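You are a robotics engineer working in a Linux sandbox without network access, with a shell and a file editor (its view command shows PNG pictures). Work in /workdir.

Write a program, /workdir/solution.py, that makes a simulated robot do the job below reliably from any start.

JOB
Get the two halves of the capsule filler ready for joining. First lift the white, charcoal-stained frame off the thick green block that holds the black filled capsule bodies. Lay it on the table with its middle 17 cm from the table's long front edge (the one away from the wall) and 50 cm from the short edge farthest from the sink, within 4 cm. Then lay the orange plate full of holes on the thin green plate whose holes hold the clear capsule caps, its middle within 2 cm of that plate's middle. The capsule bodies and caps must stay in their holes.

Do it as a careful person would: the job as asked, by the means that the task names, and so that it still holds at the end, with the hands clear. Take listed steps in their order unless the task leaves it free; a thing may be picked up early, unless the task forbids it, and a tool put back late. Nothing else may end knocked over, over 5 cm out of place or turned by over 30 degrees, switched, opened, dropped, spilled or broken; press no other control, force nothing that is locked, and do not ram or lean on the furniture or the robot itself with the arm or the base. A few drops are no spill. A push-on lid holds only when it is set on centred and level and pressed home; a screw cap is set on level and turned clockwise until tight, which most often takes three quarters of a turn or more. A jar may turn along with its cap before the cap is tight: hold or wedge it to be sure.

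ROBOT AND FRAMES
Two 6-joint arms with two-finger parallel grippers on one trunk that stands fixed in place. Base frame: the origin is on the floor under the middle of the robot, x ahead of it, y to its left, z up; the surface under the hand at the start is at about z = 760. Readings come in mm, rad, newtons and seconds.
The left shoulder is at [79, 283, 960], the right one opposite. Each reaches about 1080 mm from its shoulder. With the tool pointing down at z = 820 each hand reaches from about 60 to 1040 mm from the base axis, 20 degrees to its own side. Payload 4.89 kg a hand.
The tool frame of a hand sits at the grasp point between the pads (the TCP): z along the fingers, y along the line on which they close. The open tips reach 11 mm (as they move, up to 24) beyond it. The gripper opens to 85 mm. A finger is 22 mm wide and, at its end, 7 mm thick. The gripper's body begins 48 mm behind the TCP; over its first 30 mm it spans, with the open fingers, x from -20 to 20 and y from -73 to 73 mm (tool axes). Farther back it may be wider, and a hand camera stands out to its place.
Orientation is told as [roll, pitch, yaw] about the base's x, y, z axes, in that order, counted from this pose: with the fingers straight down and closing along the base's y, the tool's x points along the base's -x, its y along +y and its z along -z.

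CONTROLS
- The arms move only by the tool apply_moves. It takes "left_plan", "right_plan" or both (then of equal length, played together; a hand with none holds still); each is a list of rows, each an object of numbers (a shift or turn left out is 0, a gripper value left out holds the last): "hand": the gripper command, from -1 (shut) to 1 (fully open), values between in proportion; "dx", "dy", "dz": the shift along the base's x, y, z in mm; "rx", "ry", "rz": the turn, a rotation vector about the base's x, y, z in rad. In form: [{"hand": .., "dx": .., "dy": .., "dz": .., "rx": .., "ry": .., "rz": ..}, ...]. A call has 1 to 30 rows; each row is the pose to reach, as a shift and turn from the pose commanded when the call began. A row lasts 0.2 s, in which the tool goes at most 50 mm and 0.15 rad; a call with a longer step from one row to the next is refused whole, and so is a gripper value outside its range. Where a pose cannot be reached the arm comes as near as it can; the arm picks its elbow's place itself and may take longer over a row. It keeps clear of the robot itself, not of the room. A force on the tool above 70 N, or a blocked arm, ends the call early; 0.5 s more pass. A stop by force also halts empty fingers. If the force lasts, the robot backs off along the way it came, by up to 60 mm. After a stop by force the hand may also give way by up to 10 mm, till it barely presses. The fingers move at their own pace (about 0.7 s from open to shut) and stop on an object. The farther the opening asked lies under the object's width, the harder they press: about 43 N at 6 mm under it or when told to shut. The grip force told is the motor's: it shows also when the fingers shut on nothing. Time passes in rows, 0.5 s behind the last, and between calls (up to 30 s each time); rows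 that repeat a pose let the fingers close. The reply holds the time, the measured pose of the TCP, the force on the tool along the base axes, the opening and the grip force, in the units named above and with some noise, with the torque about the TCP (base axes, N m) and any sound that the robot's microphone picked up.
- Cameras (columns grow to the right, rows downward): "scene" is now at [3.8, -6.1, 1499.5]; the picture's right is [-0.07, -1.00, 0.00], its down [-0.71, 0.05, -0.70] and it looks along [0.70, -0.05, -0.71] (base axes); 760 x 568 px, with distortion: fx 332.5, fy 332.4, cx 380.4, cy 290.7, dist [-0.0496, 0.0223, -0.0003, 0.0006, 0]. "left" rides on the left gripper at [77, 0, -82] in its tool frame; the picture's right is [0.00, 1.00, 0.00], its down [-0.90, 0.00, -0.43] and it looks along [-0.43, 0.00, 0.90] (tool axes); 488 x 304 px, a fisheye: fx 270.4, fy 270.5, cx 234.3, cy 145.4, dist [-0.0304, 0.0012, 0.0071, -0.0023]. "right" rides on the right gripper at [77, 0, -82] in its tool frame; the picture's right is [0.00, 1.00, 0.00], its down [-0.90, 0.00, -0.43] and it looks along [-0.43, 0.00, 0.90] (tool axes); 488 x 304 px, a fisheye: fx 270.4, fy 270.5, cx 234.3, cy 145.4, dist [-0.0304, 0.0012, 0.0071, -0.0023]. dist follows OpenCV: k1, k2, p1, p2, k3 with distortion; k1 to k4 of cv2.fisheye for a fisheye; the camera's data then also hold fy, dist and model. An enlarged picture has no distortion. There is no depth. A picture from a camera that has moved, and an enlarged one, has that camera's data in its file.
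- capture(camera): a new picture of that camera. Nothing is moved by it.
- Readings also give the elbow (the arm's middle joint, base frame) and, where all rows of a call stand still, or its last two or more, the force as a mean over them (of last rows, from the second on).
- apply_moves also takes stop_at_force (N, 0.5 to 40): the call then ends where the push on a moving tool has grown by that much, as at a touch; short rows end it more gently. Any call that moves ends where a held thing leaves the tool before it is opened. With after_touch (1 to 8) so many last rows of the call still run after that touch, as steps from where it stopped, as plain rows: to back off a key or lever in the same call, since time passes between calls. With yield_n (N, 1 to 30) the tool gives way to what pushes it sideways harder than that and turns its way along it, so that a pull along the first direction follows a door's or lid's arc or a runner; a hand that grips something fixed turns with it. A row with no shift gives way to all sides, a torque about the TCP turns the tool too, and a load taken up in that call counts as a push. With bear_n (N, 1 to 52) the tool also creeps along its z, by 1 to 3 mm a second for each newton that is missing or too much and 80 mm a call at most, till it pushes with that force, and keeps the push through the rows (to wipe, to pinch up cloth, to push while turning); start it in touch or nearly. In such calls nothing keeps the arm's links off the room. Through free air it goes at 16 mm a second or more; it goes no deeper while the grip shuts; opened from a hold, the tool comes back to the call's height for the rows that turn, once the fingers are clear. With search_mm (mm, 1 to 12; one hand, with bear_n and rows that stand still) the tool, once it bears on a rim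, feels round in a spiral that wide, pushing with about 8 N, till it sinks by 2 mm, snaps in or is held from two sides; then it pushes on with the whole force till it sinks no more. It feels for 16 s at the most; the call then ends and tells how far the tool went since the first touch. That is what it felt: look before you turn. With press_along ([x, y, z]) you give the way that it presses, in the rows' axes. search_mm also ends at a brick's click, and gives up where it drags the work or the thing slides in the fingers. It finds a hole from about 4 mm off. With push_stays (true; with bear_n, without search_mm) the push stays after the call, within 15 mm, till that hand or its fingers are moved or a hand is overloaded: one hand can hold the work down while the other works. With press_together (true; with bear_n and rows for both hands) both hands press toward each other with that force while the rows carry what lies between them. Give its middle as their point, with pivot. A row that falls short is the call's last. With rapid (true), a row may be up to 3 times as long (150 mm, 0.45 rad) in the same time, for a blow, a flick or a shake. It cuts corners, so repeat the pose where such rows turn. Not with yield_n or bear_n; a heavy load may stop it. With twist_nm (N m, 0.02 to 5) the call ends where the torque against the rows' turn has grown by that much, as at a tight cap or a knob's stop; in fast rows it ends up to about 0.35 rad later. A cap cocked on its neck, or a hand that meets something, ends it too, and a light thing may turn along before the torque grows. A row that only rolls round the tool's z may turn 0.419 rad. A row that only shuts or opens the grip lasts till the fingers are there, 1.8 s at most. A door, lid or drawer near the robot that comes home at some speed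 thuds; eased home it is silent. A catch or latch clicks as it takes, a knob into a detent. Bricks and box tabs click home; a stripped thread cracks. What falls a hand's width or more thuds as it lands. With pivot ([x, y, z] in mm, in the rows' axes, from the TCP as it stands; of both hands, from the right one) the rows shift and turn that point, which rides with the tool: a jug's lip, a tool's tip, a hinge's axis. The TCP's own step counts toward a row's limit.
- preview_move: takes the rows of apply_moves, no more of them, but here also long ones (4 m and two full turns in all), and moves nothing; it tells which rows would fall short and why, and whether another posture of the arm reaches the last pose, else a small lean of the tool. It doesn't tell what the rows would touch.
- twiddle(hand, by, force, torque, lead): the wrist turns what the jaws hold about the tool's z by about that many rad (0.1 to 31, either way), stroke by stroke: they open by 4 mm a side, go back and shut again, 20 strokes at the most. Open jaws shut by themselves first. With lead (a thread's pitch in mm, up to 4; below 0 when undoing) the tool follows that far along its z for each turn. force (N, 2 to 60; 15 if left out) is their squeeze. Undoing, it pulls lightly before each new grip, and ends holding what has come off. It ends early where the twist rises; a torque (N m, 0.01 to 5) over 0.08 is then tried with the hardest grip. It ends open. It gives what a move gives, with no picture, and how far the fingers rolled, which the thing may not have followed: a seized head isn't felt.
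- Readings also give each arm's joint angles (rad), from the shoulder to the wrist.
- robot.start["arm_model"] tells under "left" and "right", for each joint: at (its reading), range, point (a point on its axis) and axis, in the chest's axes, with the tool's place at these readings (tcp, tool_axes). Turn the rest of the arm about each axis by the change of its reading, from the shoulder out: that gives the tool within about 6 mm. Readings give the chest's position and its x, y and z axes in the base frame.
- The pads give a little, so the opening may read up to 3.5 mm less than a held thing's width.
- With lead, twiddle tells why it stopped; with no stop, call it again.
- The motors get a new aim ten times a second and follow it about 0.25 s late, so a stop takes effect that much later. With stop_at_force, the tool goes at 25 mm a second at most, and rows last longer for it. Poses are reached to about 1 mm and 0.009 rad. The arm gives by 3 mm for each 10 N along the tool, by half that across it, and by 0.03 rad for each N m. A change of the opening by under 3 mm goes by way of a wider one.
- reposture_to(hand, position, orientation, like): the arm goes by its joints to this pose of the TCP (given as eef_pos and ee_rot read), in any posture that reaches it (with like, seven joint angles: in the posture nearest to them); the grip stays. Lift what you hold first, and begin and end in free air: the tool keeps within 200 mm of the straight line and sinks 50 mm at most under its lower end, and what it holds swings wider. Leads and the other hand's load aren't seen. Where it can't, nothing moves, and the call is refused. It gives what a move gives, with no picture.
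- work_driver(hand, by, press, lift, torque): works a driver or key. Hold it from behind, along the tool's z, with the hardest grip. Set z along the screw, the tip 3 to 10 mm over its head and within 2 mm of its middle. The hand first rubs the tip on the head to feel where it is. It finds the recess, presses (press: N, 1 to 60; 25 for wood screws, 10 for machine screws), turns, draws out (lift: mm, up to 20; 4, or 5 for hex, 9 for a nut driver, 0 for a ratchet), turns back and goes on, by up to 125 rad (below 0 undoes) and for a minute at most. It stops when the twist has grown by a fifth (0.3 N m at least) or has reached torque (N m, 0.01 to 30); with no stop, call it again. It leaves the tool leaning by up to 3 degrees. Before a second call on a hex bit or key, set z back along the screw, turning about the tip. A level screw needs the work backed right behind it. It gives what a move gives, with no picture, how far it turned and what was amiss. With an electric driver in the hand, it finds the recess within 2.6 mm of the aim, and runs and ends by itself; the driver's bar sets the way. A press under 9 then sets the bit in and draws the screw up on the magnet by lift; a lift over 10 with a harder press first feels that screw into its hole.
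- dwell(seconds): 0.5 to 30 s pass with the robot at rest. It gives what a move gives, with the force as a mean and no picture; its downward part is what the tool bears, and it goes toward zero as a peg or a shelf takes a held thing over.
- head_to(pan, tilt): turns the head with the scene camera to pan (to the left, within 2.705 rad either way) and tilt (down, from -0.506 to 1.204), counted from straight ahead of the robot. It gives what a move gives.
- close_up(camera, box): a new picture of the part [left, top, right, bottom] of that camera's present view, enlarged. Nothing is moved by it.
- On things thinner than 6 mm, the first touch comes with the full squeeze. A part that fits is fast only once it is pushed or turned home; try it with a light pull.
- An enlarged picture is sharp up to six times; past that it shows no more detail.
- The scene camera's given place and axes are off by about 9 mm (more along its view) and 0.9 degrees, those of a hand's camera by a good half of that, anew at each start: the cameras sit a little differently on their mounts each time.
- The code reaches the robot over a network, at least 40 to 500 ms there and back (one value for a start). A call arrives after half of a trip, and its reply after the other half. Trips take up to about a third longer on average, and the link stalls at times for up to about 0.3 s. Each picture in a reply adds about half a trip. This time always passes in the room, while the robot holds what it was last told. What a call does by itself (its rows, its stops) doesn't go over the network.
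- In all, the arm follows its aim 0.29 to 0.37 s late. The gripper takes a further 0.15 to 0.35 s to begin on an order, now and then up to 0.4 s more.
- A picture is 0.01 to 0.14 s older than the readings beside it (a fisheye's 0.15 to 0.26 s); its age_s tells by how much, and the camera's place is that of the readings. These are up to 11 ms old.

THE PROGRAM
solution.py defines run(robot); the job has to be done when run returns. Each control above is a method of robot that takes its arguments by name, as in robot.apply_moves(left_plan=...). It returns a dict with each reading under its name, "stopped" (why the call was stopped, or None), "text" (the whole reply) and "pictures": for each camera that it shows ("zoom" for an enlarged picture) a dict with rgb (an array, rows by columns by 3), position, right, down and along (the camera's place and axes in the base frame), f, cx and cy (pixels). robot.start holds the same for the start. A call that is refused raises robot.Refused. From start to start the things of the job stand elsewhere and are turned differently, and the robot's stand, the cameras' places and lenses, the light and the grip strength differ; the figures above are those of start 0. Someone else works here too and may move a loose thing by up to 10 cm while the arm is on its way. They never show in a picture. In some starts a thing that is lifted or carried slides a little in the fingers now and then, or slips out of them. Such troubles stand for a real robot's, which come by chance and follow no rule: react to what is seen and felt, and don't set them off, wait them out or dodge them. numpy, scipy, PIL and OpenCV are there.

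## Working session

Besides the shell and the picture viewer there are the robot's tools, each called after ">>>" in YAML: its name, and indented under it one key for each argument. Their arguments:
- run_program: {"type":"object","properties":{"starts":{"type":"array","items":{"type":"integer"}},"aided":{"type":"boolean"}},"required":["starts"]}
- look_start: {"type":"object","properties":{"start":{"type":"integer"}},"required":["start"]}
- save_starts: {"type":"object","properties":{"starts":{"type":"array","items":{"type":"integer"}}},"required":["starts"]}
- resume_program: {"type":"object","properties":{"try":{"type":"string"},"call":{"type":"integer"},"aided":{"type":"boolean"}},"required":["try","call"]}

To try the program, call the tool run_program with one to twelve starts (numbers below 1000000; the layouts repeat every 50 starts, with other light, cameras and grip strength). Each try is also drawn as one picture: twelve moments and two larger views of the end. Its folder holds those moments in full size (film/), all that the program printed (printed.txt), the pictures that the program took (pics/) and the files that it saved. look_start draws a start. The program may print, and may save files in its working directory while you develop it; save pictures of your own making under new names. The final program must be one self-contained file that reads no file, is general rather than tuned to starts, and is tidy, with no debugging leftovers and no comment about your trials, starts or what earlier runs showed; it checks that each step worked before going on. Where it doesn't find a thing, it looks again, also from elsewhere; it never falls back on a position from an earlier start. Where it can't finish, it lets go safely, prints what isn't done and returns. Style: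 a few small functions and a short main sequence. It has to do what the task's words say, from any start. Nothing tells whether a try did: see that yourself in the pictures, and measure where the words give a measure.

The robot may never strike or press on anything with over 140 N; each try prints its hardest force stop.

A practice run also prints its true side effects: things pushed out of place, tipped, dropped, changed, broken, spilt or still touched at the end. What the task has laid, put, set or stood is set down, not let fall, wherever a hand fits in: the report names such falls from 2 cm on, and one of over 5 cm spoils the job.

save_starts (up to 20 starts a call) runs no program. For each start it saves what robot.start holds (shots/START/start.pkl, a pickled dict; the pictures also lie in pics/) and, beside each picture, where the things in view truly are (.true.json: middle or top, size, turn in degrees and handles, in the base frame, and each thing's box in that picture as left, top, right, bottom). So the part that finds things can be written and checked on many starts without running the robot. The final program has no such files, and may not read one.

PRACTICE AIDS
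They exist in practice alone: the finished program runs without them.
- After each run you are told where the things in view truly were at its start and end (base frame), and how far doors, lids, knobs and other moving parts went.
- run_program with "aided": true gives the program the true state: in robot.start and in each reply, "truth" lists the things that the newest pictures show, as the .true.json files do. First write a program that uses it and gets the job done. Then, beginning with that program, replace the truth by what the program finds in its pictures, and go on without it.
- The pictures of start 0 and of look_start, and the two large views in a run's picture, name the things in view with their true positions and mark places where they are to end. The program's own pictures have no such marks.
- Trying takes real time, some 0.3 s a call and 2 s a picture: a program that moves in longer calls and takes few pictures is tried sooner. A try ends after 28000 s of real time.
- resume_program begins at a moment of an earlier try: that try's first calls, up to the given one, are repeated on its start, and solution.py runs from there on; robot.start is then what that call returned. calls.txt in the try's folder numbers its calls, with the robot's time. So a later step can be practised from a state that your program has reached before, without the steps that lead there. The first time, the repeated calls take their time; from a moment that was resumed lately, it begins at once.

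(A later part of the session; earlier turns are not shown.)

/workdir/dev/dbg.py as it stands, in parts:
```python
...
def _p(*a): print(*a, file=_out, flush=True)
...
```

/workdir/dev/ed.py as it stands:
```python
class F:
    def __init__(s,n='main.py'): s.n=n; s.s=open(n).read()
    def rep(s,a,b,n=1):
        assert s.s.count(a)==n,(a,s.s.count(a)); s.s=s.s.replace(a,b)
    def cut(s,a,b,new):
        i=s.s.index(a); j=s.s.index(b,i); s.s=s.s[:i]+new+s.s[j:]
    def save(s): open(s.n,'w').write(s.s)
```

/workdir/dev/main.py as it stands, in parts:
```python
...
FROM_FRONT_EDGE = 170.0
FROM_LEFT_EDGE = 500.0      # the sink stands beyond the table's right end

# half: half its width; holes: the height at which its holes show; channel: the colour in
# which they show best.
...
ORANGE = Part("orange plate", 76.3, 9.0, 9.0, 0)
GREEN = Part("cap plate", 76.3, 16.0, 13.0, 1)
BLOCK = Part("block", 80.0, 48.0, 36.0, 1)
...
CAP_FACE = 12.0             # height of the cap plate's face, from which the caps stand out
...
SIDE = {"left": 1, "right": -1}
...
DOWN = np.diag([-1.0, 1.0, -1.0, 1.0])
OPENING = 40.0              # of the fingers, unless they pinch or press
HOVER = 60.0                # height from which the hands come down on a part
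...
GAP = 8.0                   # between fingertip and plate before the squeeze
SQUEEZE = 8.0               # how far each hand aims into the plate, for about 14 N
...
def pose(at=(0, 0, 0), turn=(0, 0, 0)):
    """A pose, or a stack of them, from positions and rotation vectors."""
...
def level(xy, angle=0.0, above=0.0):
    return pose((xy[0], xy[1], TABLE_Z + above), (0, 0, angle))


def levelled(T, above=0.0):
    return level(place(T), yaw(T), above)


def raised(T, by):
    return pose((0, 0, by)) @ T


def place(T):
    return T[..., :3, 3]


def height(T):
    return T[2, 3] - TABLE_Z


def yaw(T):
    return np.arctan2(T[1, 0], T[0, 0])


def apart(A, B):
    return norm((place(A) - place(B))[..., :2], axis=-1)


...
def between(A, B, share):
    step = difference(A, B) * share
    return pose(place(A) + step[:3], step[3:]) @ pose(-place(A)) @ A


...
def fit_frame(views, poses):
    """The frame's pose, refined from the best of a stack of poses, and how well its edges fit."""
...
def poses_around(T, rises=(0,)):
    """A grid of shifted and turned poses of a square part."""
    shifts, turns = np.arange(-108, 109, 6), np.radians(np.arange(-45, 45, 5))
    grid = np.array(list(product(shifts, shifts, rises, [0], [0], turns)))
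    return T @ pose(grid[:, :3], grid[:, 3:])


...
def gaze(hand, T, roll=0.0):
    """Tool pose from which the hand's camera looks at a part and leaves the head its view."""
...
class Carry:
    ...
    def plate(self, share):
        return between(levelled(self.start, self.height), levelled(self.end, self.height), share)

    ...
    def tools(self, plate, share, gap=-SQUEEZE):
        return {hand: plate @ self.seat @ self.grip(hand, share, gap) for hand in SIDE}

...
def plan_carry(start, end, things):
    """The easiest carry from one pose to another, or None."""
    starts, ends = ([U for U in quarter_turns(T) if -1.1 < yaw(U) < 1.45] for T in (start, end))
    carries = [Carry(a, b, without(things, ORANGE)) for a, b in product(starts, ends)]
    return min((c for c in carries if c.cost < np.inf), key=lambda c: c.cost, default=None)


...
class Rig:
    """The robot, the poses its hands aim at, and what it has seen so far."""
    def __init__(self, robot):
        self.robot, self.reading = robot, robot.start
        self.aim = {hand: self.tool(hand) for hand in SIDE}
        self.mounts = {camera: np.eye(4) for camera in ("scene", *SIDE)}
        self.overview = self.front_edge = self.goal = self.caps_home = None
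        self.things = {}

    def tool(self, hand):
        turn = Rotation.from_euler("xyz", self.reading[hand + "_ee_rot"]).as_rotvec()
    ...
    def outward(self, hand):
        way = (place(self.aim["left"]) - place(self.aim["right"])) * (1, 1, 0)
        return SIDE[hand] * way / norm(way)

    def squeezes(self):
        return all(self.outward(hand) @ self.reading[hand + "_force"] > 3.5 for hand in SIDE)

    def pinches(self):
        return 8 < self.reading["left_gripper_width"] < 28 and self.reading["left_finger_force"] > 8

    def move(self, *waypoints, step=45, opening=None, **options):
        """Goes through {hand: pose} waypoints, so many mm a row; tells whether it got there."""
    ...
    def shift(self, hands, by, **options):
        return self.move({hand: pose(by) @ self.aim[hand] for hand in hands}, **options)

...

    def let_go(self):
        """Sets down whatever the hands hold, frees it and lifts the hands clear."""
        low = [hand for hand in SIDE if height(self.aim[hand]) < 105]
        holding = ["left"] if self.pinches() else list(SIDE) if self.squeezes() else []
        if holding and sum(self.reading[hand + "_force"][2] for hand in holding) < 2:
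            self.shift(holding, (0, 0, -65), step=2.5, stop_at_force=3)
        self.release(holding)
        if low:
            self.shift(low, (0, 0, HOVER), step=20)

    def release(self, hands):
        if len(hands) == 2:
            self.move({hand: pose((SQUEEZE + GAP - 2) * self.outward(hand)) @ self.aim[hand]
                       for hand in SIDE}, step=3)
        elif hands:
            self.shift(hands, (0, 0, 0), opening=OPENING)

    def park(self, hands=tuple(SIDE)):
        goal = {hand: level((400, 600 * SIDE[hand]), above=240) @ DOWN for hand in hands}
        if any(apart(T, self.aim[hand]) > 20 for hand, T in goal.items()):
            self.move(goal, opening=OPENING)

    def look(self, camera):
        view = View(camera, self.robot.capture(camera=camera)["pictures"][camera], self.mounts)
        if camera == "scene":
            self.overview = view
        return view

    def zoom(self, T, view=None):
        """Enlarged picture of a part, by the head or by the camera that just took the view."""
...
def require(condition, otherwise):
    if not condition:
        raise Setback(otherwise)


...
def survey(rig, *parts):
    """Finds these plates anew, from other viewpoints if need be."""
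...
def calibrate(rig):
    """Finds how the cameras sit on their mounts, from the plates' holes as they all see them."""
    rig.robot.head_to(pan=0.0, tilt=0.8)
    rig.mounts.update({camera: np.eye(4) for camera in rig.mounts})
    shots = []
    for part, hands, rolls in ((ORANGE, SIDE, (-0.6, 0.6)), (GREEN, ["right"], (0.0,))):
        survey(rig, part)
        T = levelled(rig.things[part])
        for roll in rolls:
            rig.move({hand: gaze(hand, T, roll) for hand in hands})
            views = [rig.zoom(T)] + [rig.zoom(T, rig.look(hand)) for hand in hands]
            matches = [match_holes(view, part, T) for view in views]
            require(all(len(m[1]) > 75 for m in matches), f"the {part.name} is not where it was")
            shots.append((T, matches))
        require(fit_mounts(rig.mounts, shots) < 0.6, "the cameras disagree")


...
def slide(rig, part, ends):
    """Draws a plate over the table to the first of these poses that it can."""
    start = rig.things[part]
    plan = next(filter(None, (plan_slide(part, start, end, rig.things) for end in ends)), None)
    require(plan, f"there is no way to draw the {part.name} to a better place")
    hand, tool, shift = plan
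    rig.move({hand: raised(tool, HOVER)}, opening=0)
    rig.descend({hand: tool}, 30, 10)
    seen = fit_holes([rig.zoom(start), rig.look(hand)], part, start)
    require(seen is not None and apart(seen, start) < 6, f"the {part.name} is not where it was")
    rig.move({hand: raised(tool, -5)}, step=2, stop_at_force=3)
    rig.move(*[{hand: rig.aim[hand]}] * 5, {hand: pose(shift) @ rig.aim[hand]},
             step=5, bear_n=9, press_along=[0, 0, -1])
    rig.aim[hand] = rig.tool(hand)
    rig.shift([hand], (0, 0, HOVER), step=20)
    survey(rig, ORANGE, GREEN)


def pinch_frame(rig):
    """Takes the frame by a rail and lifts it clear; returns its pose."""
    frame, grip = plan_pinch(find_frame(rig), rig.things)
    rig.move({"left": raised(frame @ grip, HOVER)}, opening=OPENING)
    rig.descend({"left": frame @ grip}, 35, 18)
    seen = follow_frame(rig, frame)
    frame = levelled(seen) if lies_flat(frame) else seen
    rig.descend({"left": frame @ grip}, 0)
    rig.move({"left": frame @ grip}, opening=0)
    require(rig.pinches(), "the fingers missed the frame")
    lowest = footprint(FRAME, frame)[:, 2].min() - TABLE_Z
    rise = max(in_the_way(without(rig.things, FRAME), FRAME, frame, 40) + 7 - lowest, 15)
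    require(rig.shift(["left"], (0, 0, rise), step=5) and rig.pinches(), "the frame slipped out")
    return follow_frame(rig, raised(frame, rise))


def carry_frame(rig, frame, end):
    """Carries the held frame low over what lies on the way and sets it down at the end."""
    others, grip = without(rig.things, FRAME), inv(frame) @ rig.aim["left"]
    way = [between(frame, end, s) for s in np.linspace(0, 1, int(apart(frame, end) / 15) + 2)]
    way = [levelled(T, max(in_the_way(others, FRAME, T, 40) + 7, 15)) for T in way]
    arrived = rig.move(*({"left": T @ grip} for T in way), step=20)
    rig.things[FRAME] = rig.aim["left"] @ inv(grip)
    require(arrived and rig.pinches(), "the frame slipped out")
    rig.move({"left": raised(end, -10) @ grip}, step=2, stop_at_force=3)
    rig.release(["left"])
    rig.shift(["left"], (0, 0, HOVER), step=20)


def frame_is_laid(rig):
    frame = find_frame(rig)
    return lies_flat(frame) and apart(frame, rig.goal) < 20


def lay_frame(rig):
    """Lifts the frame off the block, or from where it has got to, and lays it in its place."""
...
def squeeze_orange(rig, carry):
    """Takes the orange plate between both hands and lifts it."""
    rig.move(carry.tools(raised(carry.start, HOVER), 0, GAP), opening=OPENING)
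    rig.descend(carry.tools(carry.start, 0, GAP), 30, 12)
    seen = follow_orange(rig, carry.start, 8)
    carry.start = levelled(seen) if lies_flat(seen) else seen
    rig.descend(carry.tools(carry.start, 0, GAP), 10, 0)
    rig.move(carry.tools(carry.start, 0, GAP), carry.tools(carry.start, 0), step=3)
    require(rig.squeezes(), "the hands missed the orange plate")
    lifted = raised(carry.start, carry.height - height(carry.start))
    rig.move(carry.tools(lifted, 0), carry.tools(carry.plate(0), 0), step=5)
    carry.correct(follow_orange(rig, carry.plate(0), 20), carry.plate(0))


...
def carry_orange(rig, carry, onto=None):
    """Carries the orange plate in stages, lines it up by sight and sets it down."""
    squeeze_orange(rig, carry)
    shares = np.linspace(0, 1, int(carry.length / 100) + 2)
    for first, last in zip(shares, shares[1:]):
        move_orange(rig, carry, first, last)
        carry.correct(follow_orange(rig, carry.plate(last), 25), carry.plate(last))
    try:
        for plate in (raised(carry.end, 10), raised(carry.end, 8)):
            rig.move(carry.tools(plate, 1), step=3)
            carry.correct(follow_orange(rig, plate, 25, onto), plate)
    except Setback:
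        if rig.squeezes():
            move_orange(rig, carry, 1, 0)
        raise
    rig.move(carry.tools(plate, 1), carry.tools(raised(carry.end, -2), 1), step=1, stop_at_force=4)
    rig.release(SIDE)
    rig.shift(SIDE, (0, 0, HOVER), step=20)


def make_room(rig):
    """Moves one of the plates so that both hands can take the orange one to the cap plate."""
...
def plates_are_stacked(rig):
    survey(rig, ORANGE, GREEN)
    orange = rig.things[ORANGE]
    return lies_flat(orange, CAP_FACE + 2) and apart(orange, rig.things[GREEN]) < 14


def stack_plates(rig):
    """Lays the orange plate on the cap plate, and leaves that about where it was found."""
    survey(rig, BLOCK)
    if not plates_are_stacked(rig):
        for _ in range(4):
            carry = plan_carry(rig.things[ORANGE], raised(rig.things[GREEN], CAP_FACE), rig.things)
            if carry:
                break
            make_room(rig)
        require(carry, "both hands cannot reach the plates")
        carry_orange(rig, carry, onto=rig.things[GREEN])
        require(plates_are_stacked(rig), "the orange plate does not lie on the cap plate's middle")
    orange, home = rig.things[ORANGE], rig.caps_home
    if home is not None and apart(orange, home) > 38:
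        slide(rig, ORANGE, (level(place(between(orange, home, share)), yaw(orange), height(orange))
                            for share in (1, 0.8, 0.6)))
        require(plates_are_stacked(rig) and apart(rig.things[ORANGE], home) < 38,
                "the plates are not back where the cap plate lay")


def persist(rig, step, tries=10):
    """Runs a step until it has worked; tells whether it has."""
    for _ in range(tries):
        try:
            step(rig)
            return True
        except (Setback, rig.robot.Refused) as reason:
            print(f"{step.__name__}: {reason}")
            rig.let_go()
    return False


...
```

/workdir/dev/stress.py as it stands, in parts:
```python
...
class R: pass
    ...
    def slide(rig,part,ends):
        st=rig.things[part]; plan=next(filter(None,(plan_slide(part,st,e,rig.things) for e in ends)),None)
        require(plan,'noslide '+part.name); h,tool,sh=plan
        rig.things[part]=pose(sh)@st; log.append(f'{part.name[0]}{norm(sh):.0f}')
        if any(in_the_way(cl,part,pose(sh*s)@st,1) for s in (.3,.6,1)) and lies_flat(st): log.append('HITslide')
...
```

```bash
cd /workdir; grep -h '^mounts' runs/0{09,10,11,12,13}*/dbg.txt | awk 'NF>8' | sort -k2 | awk '{print}' | tail -40 | cut -c8- | tr -d '[],' | awk '{m=999;for(i=2;i<=7;i++)if($i<m)m=$i; printf "%s o%d g%d,%d; ",$1,m,$8,$9}'; echo; cd dev; python - <<'E'
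from ed import F
f=F()
f.rep('''        self.things = {}

''','''        self.things, self.holding = {}, []

''')
f.rep('''    def squeezes(self):
        return all(self.outward(hand) @ self.reading[hand + "_force"] > 3.5 for hand in SIDE)
''','''    def squeezes(self, least=3.5):
        return all(self.outward(hand) @ self.reading[hand + "_force"] > least for hand in SIDE)
''')
f.cut('    def let_go(self):','    def park(self','''    def set_down(self):
        """Lowers whatever still hangs in the hands until it touches."""
        borne = sum(self.reading[hand + "_force"][2] for hand in self.holding) > 2
        if self.holding and (self.pinches() or self.squeezes(1)) and not borne:
            self.shift(self.holding, (0, 0, -HOVER - 10), step=2.5, stop_at_force=4)

    def let_go(self):
        """Frees what the hands hold and lifts them clear."""
        if len(self.holding) == 2:
            self.move({hand: pose((SQUEEZE + GAP - 2) * self.outward(hand)) @ self.aim[hand]
                       for hand in SIDE}, step=3)
        elif self.holding:
            self.shift(self.holding, (0, 0, 0), opening=OPENING)
        low = [hand for hand in SIDE if height(self.aim[hand]) < 130]
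        if low:
            self.shift(low, (0, 0, HOVER), step=20)
        self.holding = []

''')
f.rep('''    def park(self, hands=tuple(SIDE)):
        goal = {hand: level((400, 600 * SIDE[hand]), above=240) @ DOWN for hand in hands}''','''    def park(self):
        goal = {hand: level((400, 600 * side), above=240) @ DOWN for hand, side in SIDE.items()}''')
f.rep('''    rig.shift([hand], (0, 0, HOVER), step=20)
''','''    rig.let_go()
''')
f.rep('''    rig.move({"left": frame @ grip}, opening=0)
''','''    rig.holding = ["left"]
    rig.move({"left": frame @ grip}, opening=0)
''')
f.rep('''    rig.release(["left"])
    rig.shift(["left"], (0, 0, HOVER), step=20)
''','''    rig.let_go()
''')
f.rep('''    rig.move(carry.tools(carry.start, 0, GAP), carry.tools''','''    rig.holding = list(SIDE)
    rig.move(carry.tools(carry.start, 0, GAP), carry.tools''')
f.rep('''    rig.release(SIDE)
    rig.shift(SIDE, (0, 0, HOVER), step=20)
''','''    rig.let_go()
''')
f.rep('apart(orange, rig.things[GREEN]) < 14','apart(orange, rig.things[GREEN]) < 13')
f.s=f.s[:f.s.index('def persist')]+'''def review(rig):
    """Makes sure that the frame still lies in its place."""
    if not frame_is_laid(rig):
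        lay_frame(rig)


def persist(rig, step, tries=10):
    """Runs a step until it has worked; tells whether it has."""
    for _ in range(tries):
        try:
            step(rig)
            return True
        except (Setback, rig.robot.Refused) as reason:
            print(f"{step.__name__}: {reason}")
            rig.set_down()
            rig.let_go()
    return False


def run(robot):
    rig = Rig(robot)
    if not all(persist(rig, step) for step in (calibrate, measure_table, lay_frame)):
        print("Not done: the frame is not in its place, nor the orange plate on the cap plate.")
    elif not persist(rig, stack_plates):
        print("Not done: the frame is laid, but the orange plate is not on the cap plate.")
    elif not persist(rig, put_back):
        print("Not done: the stacked plates are not back where the cap plate lay.")
    elif not persist(rig, review):
        print("Not done: the plates are stacked, but the frame has left its place.")
    else:
        print("Done: the frame lies in its place and the orange plate on the cap plate.")
    rig.park()
'''
f.cut('def stack_plates','def review','''def stack_plates(rig):
    """Lays the orange plate on the cap plate."""
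    survey(rig, BLOCK)
    if plates_are_stacked(rig):
        return
    for _ in range(4):
        carry = plan_carry(rig.things[ORANGE], raised(rig.things[GREEN], CAP_FACE), rig.things)
        if carry:
            break
        make_room(rig)
    require(carry, "both hands cannot reach the plates")
    carry_orange(rig, carry, onto=rig.things[GREEN])
    require(plates_are_stacked(rig), "the orange plate does not lie on the cap plate's middle")


def put_back(rig):
    """Draws the stacked plates back if the cap plate had to be fetched from far away."""
    home = rig.caps_home
    if home is None or apart(rig.things[GREEN], home) < IN_PLACE and plates_are_stacked(rig):
        return
    stack_plates(rig)
    top = rig.things[ORANGE]
    slide(rig, ORANGE, (level(place(between(top, home, share)), yaw(top), height(top))
                        for share in (1, 0.8, 0.6)))
    require(plates_are_stacked(rig) and apart(rig.things[ORANGE], home) < IN_PLACE,
            "the plates did not go back together")


''')
f.rep('apart(rig.things[GREEN], home) < IN_PLACE and plates_are_stacked(rig):','plates_are_stacked(rig) and apart(rig.things[ORANGE], home) < IN_PLACE:')
f.rep('''FROM_LEFT_EDGE = 500.0      # the sink stands beyond the table's right end
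''','''FROM_LEFT_EDGE = 500.0      # the sink stands beyond the table's right end
IN_PLACE = 38.0             # how far the cap plate may end from where it was found
''')
f.save()
E
grep -n "held thing left" -B3 -A3 ../runs/011_start24/dbg.txt | cut -c1-140 | head -12
```

```text
0.087 o97 g104,104; 0.092 o99 g104,100; 0.095 o99 g104,100; 0.097 o94 g104,104; 0.102 o97 g104,101; 0.102 o99 g104,102; 0.105 o98 g104,102; 0.108 o99 g104,98; 0.111 o100 g104,104; 0.111 o101 g104,104; 0.112 o99 g104,98; 0.112 o97 g104,104; 0.114 o97 g104,104; 0.114 o99 g104,104; 0.114 o97 g104,103; 0.116 o99 g104,102; 0.128 o94 g104,104; 0.129 o96 g104,104; 0.130 o96 g104,96; 0.131 o96 g104,104; 0.133 o96 g104,101; 0.135 o101 g104,102; 0.136 o102 g104,99; 0.136 o97 g104,102; 0.138 o100 g104,102; 0.144 o95 g104,98; 0.156 o101 g104,103; 0.156 o104 g104,104; 0.188 o96 g104,101; 0.200 o99 g104,104; 0.203 o100 g104,100; 0.206 o99 g104,104; 
28-  #46 69.9 pinch_frame l[859.9, 372.2, 849.4] F[0.3, 0.0, -0.4] w0.0
29-SETBACK the frame slipped out
30-  #47 71.0 let_go l[860.0, 372.2, 848.9] F[0.2, 0.3, -0.8] w0.0
31:     > stopped in row 1 (left hand): the held thing left the tool; the commanded pose is now the measured one
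32-  #48 74.8 park l[399.2, 602.6, 999.2] F[0.3, -0.3, -0.6] w40.1 r[398.3, -600.4, 999.6] F[0.0, -0.3, 0.1] w40.4
33-14 holes block [104] (834.0,-192.0,h0.0,y0.0,t0.0) -> (863.7,-199.5,h-22.2,y-21.0,t0.0)  true [860.0, 300.0, 793.0] 0 
34-15 holes block [19] (934.0,532.0,h0.0,y0.0,t0.0) -> None  true [860.0, 300.0, 793.0] 0 
--
46-  #65 103.8 pinch_frame l[857.3, 371.9, 848.8] F[0.2, 1.2, 0.3] w0.0
47-SETBACK the frame slipped out
48-  #66 104.8 let_go l[857.6, 371.9, 847.9] F[0.6, 0.2, -0.6] w0.0
49:     > stopped in row 1 (left hand): the held thing left the tool; the commanded pose is now the measured one
```

```bash
cd /workdir/dev; python - <<'E'
from ed import F
f=F()
f.cut('def put_back','def review','''def put_back(rig):
    """Draws the stacked plates back if the cap plate had to be fetched from far away."""
    if rig.caps_home is None:
        return
    stack_plates(rig)
    top, home = rig.things[ORANGE], rig.caps_home
    if apart(top, home) > IN_PLACE:
        slide(rig, ORANGE, (level(place(between(top, home, share)), yaw(top), height(top))
                            for share in (1, 0.8, 0.6)))
        require(plates_are_stacked(rig) and apart(rig.things[ORANGE], home) < IN_PLACE,
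                "the plates did not go back together")


''')
f.rep('''        low = [hand for hand in SIDE if height(self.aim[hand]) < 130]
        if low:
            self.shift(low, (0, 0, HOVER), step=20)
''','''        clear = {hand: raised(T, HOVER) for hand, T in self.aim.items() if height(T) < 130}
        if clear and not self.move(clear, step=20):
            self.move(clear, step=20)
''')
f.rep('        T = levelled(rig.things[part])\n','        T = rig.things[part] = levelled(rig.things[part])\n')
f.save()
E
cat >> dbg.py <<'E'
if _FAULT: put_back = review = lambda rig: None
_review = review
def review(rig):
    _review(rig)
    if _FAULT == 0 and _S < 100:
        for n, g in (('block', pose((30, 0, 0)) @ rig.things[BLOCK]), ('orange', levelled(rig.things[ORANGE]))):
            try: rig.move({"left": gaze("left", g)}, opening=85)
            except Setback: continue
            _p('FALSE', n); fit_frame([rig.zoom(g), rig.look("left")], poses_around(g, (0, 15, 31)))
E
cd ..; cat dev/main.py dev/dbg.py > solution.py
```

```text
(no output)
```

>>> run_program:
  starts: [75,76,77,78,79,73,52,70]
  aided: true

```text
start 75: the program ran to its end; ended at 169 s after 106 calls; force stops 0; side effects: none; picture: runs/015_start75/film.png
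truly, at the start (base frame, mm): powder guard frame middle [860.0, 200.0, 802.0], turned -90.0 degrees; work table top [880.0, -100.0, 760.0], turned -90.0 degrees; middle plate middle [637.0, -10.0, 764.0], turned -72.0 degrees; capping plate face top [696.0, -308.0, 772.0], turned -34.0 degrees; sprung hole plate middle [860.0, 200.0, 793.0], slid to -0.0 (shut 0.0, open 14.0); body plate middle [860.0, 200.0, 784.0], turned -90.0 degrees; capping plate middle [696.0, -308.0, 766.0], turned -34.0 degrees; pin tamper middle [965.0, 445.0, 779.0], turned -114.0 degrees; dusting brush middle [850.0, 615.0, 765.0], turned -10.0 degrees
truly, at the end (base frame, mm): powder guard frame middle [598.0, 196.0, 770.0], turned -90.0 degrees; work table top [880.0, -100.0, 760.0], turned -90.0 degrees; middle plate middle [695.0, -308.0, 776.0], turned -35.0 degrees; capping plate face top [696.0, -308.0, 772.0], turned -34.0 degrees
truly, parts that move: sprung hole plate slides from 0 (shut) to 14 (open) mm: -0 at the start, -0 to -0 on the way, -0 at the end
Done: the frame lies in its place and the orange plate on the cap plate.

start 76: the program ran to its end; ended at 235 s after 139 calls; force stops 0; side effects: none; picture: runs/015_start76/film.png
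truly, at the start (base frame, mm): powder guard frame middle [810.0, 250.0, 802.0], turned -90.0 degrees; work table top [830.0, -50.0, 760.0], turned -90.0 degrees; middle plate middle [636.0, 12.0, 764.0], turned -58.0 degrees; capping plate face top [810.0, -248.0, 772.0], turned 66.0 degrees; capping plate middle [810.0, -248.0, 766.0], turned 66.0 degrees; sprung hole plate middle [810.0, 250.0, 793.0], slid to -0.0 (shut 0.0, open 14.0); body plate middle [810.0, 250.0, 784.0], turned -90.0 degrees
truly, at the end (base frame, mm): powder guard frame middle [547.0, 248.0, 770.0], turned -90.0 degrees; work table top [830.0, -50.0, 760.0], turned -90.0 degrees; middle plate middle [810.0, -249.0, 776.0], turned -23.0 degrees; capping plate face top [810.0, -248.0, 772.0], turned 66.0 degrees; kitchen scale tare button middle [750.0, -619.0, 779.0], slid to -0.0 (shut 0.0, open 2.0); pill box's Monday lid middle [722.0, -754.0, 784.0], turned to -0.0 degrees (shut 0.0, open 125.0); pill box's Tuesday lid middle [748.0, -755.0, 784.0], turned to -0.0 degrees (shut 0.0, open 125.0)
truly, parts that move: sprung hole plate slides from 0 (shut) to 14 (open) mm: -0 at the start, -0 to -0 on the way, -0 at the end; kitchen scale tare button slides from 0 (shut) to 2 (open) mm: -0 at the start, -0 to -0 on the way, -0 at the end; pill box's Monday lid turns from 0 (shut) to 125 (open) degrees: -0 at the start, -0 to -0 on the way, -0 at the end; pill box's Tuesday lid turns from 0 (shut) to 125 (open) degrees: -0 at the start, -0 to -0 on the way, -0 at the end
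lay_frame: the frame slipped out
lay_frame: the frame is not where it should be
Done: the frame lies in its place and the orange plate on the cap plate.

start 77: the program ran to its end; ended at 171 s after 109 calls; force stops 0; side effects: none; picture: runs/015_start77/film.png
truly, at the start (base frame, mm): powder guard frame middle [860.0, 200.0, 802.0], turned -90.0 degrees; work table top [880.0, -100.0, 760.0], turned -90.0 degrees; middle plate middle [611.0, -1.0, 764.0], turned 105.0 degrees; capping plate face top [834.0, -296.0, 772.0], turned 82.0 degrees; capping plate middle [834.0, -296.0, 766.0], turned 82.0 degrees; sprung hole plate middle [860.0, 200.0, 793.0], slid to -0.0 (shut 0.0, open 14.0); body plate middle [860.0, 200.0, 784.0], turned -90.0 degrees; pin tamper middle [965.0, 445.0, 779.0], turned -114.0 degrees
truly, at the end (base frame, mm): powder guard frame middle [599.0, 200.0, 770.0], turned -90.0 degrees; work table top [880.0, -100.0, 760.0], turned -90.0 degrees; middle plate middle [835.0, -296.0, 776.0], turned 82.0 degrees; capping plate face top [834.0, -296.0, 772.0], turned 82.0 degrees
truly, parts that move: sprung hole plate slides from 0 (shut) to 14 (open) mm: -0 at the start, -0 to -0 on the way, -0 at the end
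Done: the frame lies in its place and the orange plate on the cap plate.

start 78: the program ran to its end; ended at 176 s after 109 calls; force stops 0; side effects: none; picture: runs/015_start78/film.png
truly, at the start (base frame, mm): powder guard frame middle [860.0, 200.0, 802.0], turned -90.0 degrees; work table top [880.0, -100.0, 760.0], turned -90.0 degrees; middle plate middle [591.0, -38.0, 764.0], turned -153.0 degrees; capping plate face top [734.0, -367.0, 772.0], turned 82.0 degrees; capping plate middle [734.0, -367.0, 766.0], turned 82.0 degrees; sprung hole plate middle [860.0, 200.0, 793.0], slid to -0.0 (shut 0.0, open 14.0); body plate middle [860.0, 200.0, 784.0], turned -90.0 degrees
truly, at the end (base frame, mm): powder guard frame middle [596.0, 199.0, 770.0], turned -89.0 degrees; work table top [880.0, -100.0, 760.0], turned -90.0 degrees; middle plate middle [733.0, -367.0, 776.0], turned 172.0 degrees; capping plate face top [734.0, -367.0, 772.0], turned 82.0 degrees
truly, parts that move: sprung hole plate slides from 0 (shut) to 14 (open) mm: -0 at the start, -0 to -0 on the way, -0 at the end; kitchen scale tare button slides from 0 (shut) to 2 (open) mm: -0 at the start, -0 to -0 on the way, -0 at the end
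Done: the frame lies in its place and the orange plate on the cap plate.

start 79: the program ran to its end; ended at 226 s after 145 calls; force stops 0; side effects: none; picture: runs/015_start79/film.png
truly, at the start (base frame, mm): powder guard frame middle [810.0, 250.0, 802.0], turned -90.0 degrees; work table top [830.0, -50.0, 760.0], turned -90.0 degrees; middle plate middle [706.0, 47.0, 764.0], turned 128.0 degrees; capping plate face top [852.0, -218.0, 772.0], turned -22.0 degrees; sprung hole plate middle [810.0, 250.0, 793.0], slid to -0.0 (shut 0.0, open 14.0); body plate middle [810.0, 250.0, 784.0], turned -90.0 degrees; capping plate middle [852.0, -218.0, 766.0], turned -22.0 degrees
truly, at the end (base frame, mm): powder guard frame middle [550.0, 247.0, 770.0], turned -90.0 degrees; work table top [830.0, -50.0, 760.0], turned -90.0 degrees; middle plate middle [852.0, -218.0, 776.0], turned 158.0 degrees; capping plate face top [852.0, -218.0, 772.0], turned -21.0 degrees; kitchen scale tare button middle [750.0, -619.0, 779.0], slid to -0.0 (shut 0.0, open 2.0); pill box's Monday lid middle [722.0, -754.0, 784.0], turned to -0.0 degrees (shut 0.0, open 125.0); pill box's Tuesday lid middle [748.0, -755.0, 784.0], turned to -0.0 degrees (shut 0.0, open 125.0)
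truly, parts that move: sprung hole plate slides from 0 (shut) to 14 (open) mm: -0 at the start, -0 to -0 on the way, -0 at the end; kitchen scale tare button slides from 0 (shut) to 2 (open) mm: -0 at the start, -0 to -0 on the way, -0 at the end; pill box's Monday lid turns from 0 (shut) to 125 (open) degrees: -0 at the start, -0 to -0 on the way, -0 at the end; pill box's Tuesday lid turns from 0 (shut) to 125 (open) degrees: -0 at the start, -0 to -0 on the way, -0 at the end
lay_frame: the frame slipped out
lay_frame: the frame slipped out
Done: the frame lies in its place and the orange plate on the cap plate.

start 73: the program ran to its end; ended at 173 s after 108 calls; force stops 0; side effects: none; picture: runs/015_start73/film.png
truly, at the start (base frame, mm): powder guard frame middle [860.0, 200.0, 802.0], turned -90.0 degrees; work table top [880.0, -100.0, 760.0], turned -90.0 degrees; middle plate middle [830.0, -150.0, 764.0], turned 8.0 degrees; capping plate face top [669.0, -353.0, 772.0], turned -115.0 degrees; capping plate middle [669.0, -353.0, 766.0], turned -115.0 degrees; sprung hole plate middle [860.0, 200.0, 793.0], slid to -0.0 (shut 0.0, open 14.0); kitchen scale tare button middle [800.0, -669.0, 779.0], slid to -0.0 (shut 0.0, open 2.0); body plate middle [860.0, 200.0, 784.0], turned -90.0 degrees; kitchen scale middle [890.0, -620.0, 769.0], turned -94.0 degrees
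truly, at the end (base frame, mm): powder guard frame middle [600.0, 197.0, 770.0], turned -90.0 degrees; work table top [880.0, -100.0, 760.0], turned -90.0 degrees; middle plate middle [669.0, -353.0, 776.0], turned 66.0 degrees; capping plate face top [669.0, -353.0, 772.0], turned -115.0 degrees; capping plate middle [669.0, -353.0, 766.0], turned -115.0 degrees
truly, parts that move: sprung hole plate slides from 0 (shut) to 14 (open) mm: -0 at the start, -0 to -0 on the way, -0 at the end; kitchen scale tare button slides from 0 (shut) to 2 (open) mm: -0 at the start, -0 to -0 on the way, -0 at the end
Done: the frame lies in its place and the orange plate on the cap plate.

start 52: the program ran to its end; ended at 183 s after 127 calls; force stops 0; side effects: none; picture: runs/015_start52/film.png
truly, at the start (base frame, mm): powder guard frame middle [910.0, 250.0, 802.0], turned -90.0 degrees; work table top [930.0, -50.0, 760.0], turned -90.0 degrees; middle plate middle [683.0, 16.0, 764.0], turned 87.0 degrees; capping plate face top [925.0, -312.0, 772.0], turned -75.0 degrees; capping plate middle [925.0, -312.0, 766.0], turned -75.0 degrees
truly, at the end (base frame, mm): powder guard frame middle [649.0, 249.0, 770.0], turned -89.0 degrees; work table top [930.0, -50.0, 760.0], turned -90.0 degrees; middle plate middle [895.0, -311.0, 776.0], turned 105.0 degrees; capping plate face top [895.0, -312.0, 772.0], turned -75.0 degrees
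truly, parts that move: sprung hole plate slides from 0 (shut) to 14 (open) mm: -0 at the start, -0 to -0 on the way, -0 at the end
slid cap plate [-29.9   0.3   0. ]
Done: the frame lies in its place and the orange plate on the cap plate.

start 70: the program ran to its end; ended at 214 s after 148 calls; force stops 0; side effects: none; picture: runs/015_start70/film.png
truly, at the start (base frame, mm): powder guard frame middle [860.0, 200.0, 802.0], turned -90.0 degrees; work table top [880.0, -100.0, 760.0], turned -90.0 degrees; middle plate middle [584.0, -71.0, 764.0], turned -137.0 degrees; capping plate face top [903.0, -366.0, 772.0], turned 117.0 degrees; sprung hole plate middle [860.0, 200.0, 793.0], slid to -0.0 (shut 0.0, open 14.0); body plate middle [860.0, 200.0, 784.0], turned -90.0 degrees; pin tamper middle [965.0, 445.0, 779.0], turned -114.0 degrees; capping plate middle [903.0, -366.0, 766.0], turned 117.0 degrees
truly, at the end (base frame, mm): powder guard frame middle [602.0, 198.0, 770.0], turned -90.0 degrees; work table top [880.0, -100.0, 760.0], turned -90.0 degrees; middle plate middle [896.0, -356.0, 776.0], turned -152.0 degrees; capping plate face top [895.0, -356.0, 772.0], turned 118.0 degrees
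truly, parts that move: sprung hole plate slides from 0 (shut) to 14 (open) mm: -0 at the start, -0 to -0 on the way, -0 at the end; kitchen scale tare button slides from 0 (shut) to 2 (open) mm: -0 at the start, -0 to -0 on the way, -0 at the end; pill box's Friday lid turns from 0 (shut) to 125 (open) degrees: -0 at the start, -0 to -0 on the way, -0 at the end
slid cap plate [-31.6  37.4   0. ]
slid orange plate [ 24.7 -28.    0.4]
Done: the frame lies in its place and the orange plate on the cap plate.
```

```bash
cd /workdir; grep -h -A1 FALSE runs/015*/dbg.txt | grep -v '^--' | paste - - | cut -c1-110; sed -n '/find_frame/,/^plan/p' runs/015_start76/dbg.txt | grep -v 'holes\|park\|descend' | cut -c1-130
```

```text
FALSE block	39 edges frame 73926 -> (911.1,256.0,h-3.2,y-0.7,t4.1) 0.38 3.5s  true [649.0, 249.0, 770.0] 1.0 0
FALSE orange	40 edges frame 73926 -> (881.6,-311.9,h1.7,y15.7,t2.3) 0.41 3.4s  true [649.0, 249.0, 770.0] 1.0 
FALSE block	50 edges frame 73926 -> (848.9,201.2,h17.9,y0.2,t3.4) 0.38 3.4s  true [602.0, 198.0, 770.0] 0.0 0
FALSE orange	51 edges frame 73926 -> (885.7,-361.7,h1.9,y28.3,t1.6) 0.40 3.5s  true [602.0, 198.0, 770.0] 0.0 
FALSE block	33 edges frame 73926 -> (862.4,205.1,h-3.5,y-0.2,t2.5) 0.40 3.5s  true [600.0, 197.0, 770.0] 0.0 0
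FALSE orange	34 edges frame 73926 -> (660.5,-352.1,h-4.6,y-23.2,t5.1) 0.35 3.7s  true [600.0, 197.0, 770.0] 0.
FALSE block	31 edges frame 73926 -> (847.7,200.7,h18.4,y-0.5,t3.2) 0.36 3.5s  true [598.0, 196.0, 770.0] 0.0 0
FALSE orange	32 edges frame 73926 -> (686.1,-302.0,h0.3,y-34.8,t2.0) 0.35 3.5s  true [598.0, 196.0, 770.0] 0.0
FALSE block	40 edges frame 73926 -> (812.6,255.0,h-2.7,y-0.4,t3.0) 0.39 3.7s  true [547.0, 248.0, 770.0] 0.0 0
FALSE orange	41 edges frame 73926 -> (811.0,-245.7,h2.2,y-23.1,t2.2) 0.38 3.6s  true [547.0, 248.0, 770.0] 0.0
FALSE block	32 edges frame 73926 -> (863.6,201.1,h5.4,y-0.3,t3.4) 0.38 3.5s  true [599.0, 200.0, 770.0] 0.0 0
FALSE orange	33 edges frame 73926 -> (836.3,-296.5,h-2.0,y-9.0,t1.8) 0.43 3.5s  true [599.0, 200.0, 770.0] 0.0
FALSE block	32 edges frame 73926 -> (863.0,200.8,h4.1,y-2.8,t3.0) 0.36 3.6s  true [596.0, 199.0, 770.0] 1.0 0
FALSE orange	33 edges frame 73926 -> (720.8,-363.6,h3.5,y-6.5,t3.5) 0.39 3.3s  true [596.0, 199.0, 770.0] 1.0 
FALSE block	40 edges frame 73926 -> (815.2,253.2,h3.9,y-1.8,t4.0) 0.39 3.5s  true [550.0, 247.0, 770.0] 0.0 0
FALSE orange	41 edges frame 73926 -> (852.0,-213.7,h2.6,y-21.3,t2.3) 0.40 3.6s  true [550.0, 247.0, 770.0] 0.0
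  #33 38.7 find_frame l[758.2, 323.5, 920.9] F[0.2, -0.4, 0.2] w85.2
9 edges frame 73926 -> (810.5,249.3,h31.1,y-0.3,t0.3) 0.57 3.7s  true [810.0, 250.0, 802.0] 0.0 0
  #36 46.1 pinch_frame l[811.0, 320.7, 884.8] F[-0.1, 0.0, -0.2] w40.6
10 edges frame 27 -> (810.9,250.2,h30.9,y-0.4,t0.9) 0.42 1.2s  true [810.0, 250.0, 802.0] 0.0 0
  #42 56.7 pinch_frame l[811.7, 322.4, 823.0] F[-0.6, 0.3, -0.7] w15.1
  #43 59.1 pinch_frame l[811.9, 323.4, 847.2] F[0.1, -0.7, 0.0] w15.1
11 edges frame 27 -> (813.6,250.2,h53.6,y-1.2,t0.8) 0.43 1.2s  true [810.0, 251.0, 826.0] 0.0 0
  #46 65.8 carry_frame l[581.6, 321.8, 808.9] F[1.2, 0.4, -0.2] w0.0
     > stopped in row 21 (left hand): the held thing left the tool; the commanded pose is now the measured one
SETBACK the frame slipped out
  #47 67.9 let_go l[581.5, 320.7, 810.2] F[0.2, 0.4, 0.9] w40.2
  #48 70.0 let_go l[581.1, 320.7, 870.3] F[-0.5, 0.2, -0.2] w40.2
  #53 77.0 find_frame l[531.7, 323.2, 921.6] F[0.7, 0.2, -0.7] w85.1
14 edges frame 73926 -> (616.6,247.7,h-0.3,y0.3,t0.1) 0.58 3.4s  true [615.0, 248.0, 770.0] 1.0 0
  #56 84.0 pinch_frame l[616.8, 318.8, 849.6] F[0.0, 0.1, -0.5] w39.6
15 edges frame 27 -> (619.5,286.0,h-5.5,y0.2,t6.4) 0.21 1.2s  true [638.0, 302.0, 770.0] 1.0 0
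SETBACK the frame is not where it should be
  #61 92.9 let_go l[617.0, 318.8, 867.4] F[0.7, -0.2, 0.9] w39.6
  #66 100.0 find_frame l[563.8, 319.9, 921.5] F[0.1, -0.5, -0.3] w84.5
18 edges frame 73926 -> (639.5,301.3,h-0.3,y0.7,t0.3) 0.55 3.7s  true [638.0, 302.0, 770.0] 1.0 0
  #69 107.2 pinch_frame l[637.6, 372.5, 849.0] F[-0.1, -0.9, 0.1] w40.3
19 edges frame 27 -> (639.3,302.3,h-0.0,y0.6,t0.8) 0.39 1.1s  true [638.0, 302.0, 770.0] 1.0 0
  #75 118.5 pinch_frame l[638.8, 374.5, 789.0] F[-0.8, -0.8, 3.2] w15.1
  #76 122.4 pinch_frame l[639.3, 373.6, 844.4] F[0.3, -0.6, -0.9] w15.1
20 edges frame 27 -> (640.7,301.1,h54.7,y0.4,t0.0) 0.35 1.2s  true [639.0, 301.0, 826.0] 1.0 0
  #79 127.5 carry_frame l[548.7, 320.6, 805.9] F[-0.4, 1.1, -1.2] w15.1
  #80 130.4 carry_frame l[548.7, 320.5, 789.2] F[-0.3, -1.2, 0.0] w15.1
     > stopped in row 11 (left hand): the force on the tool changed by as much as was asked; the commanded pose now lies on the ro
  #81 132.3 let_go l[548.7, 320.5, 789.1] F[-1.2, -0.5, 0.1] w40.4
  #82 134.4 let_go l[547.8, 320.7, 848.5] F[-0.3, 0.2, 0.2] w40.4
  #83 137.2 find_frame l[496.8, 320.7, 920.7] F[0.5, -0.5, -0.2] w85.3
21 edges frame 73926 -> (548.1,247.8,h-1.1,y0.4,t1.1) 0.58 3.4s  true [547.0, 248.0, 770.0] 0.0 0
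plan (636.6,11.2,h0.0,y31.7,t0.0) (810.4,-249.2,h12.0,y66.4,t0.0) {'left': array([22., 22.,  0.]), 'right': array([15., 15.,  0.])
  #130 209.8 find_frame l[495.6, 321.5, 921.3] F[0.0, -0.5, -0.3] w85.2
39 edges frame 73926 -> (547.9,247.9,h-0.9,y0.4,t1.0) 0.58 3.5s  true [547.0, 248.0, 770.0] 0.0 0
  #133 216.8 review l[790.7, 323.5, 922.2] F[0.5, 0.1, 0.4] w85.2
FALSE block
40 edges frame 73926 -> (812.6,255.0,h-2.7,y-0.4,t3.0) 0.39 3.7s  true [547.0, 248.0, 770.0] 0.0 0
  #136 224.9 review l[756.7, -175.1, 923.2] F[0.3, -0.4, -0.5] w85.2
FALSE orange
41 edges frame 73926 -> (811.0,-245.7,h2.2,y-23.1,t2.2) 0.38 3.6s  true [547.0, 248.0, 770.0] 0.0 0
```

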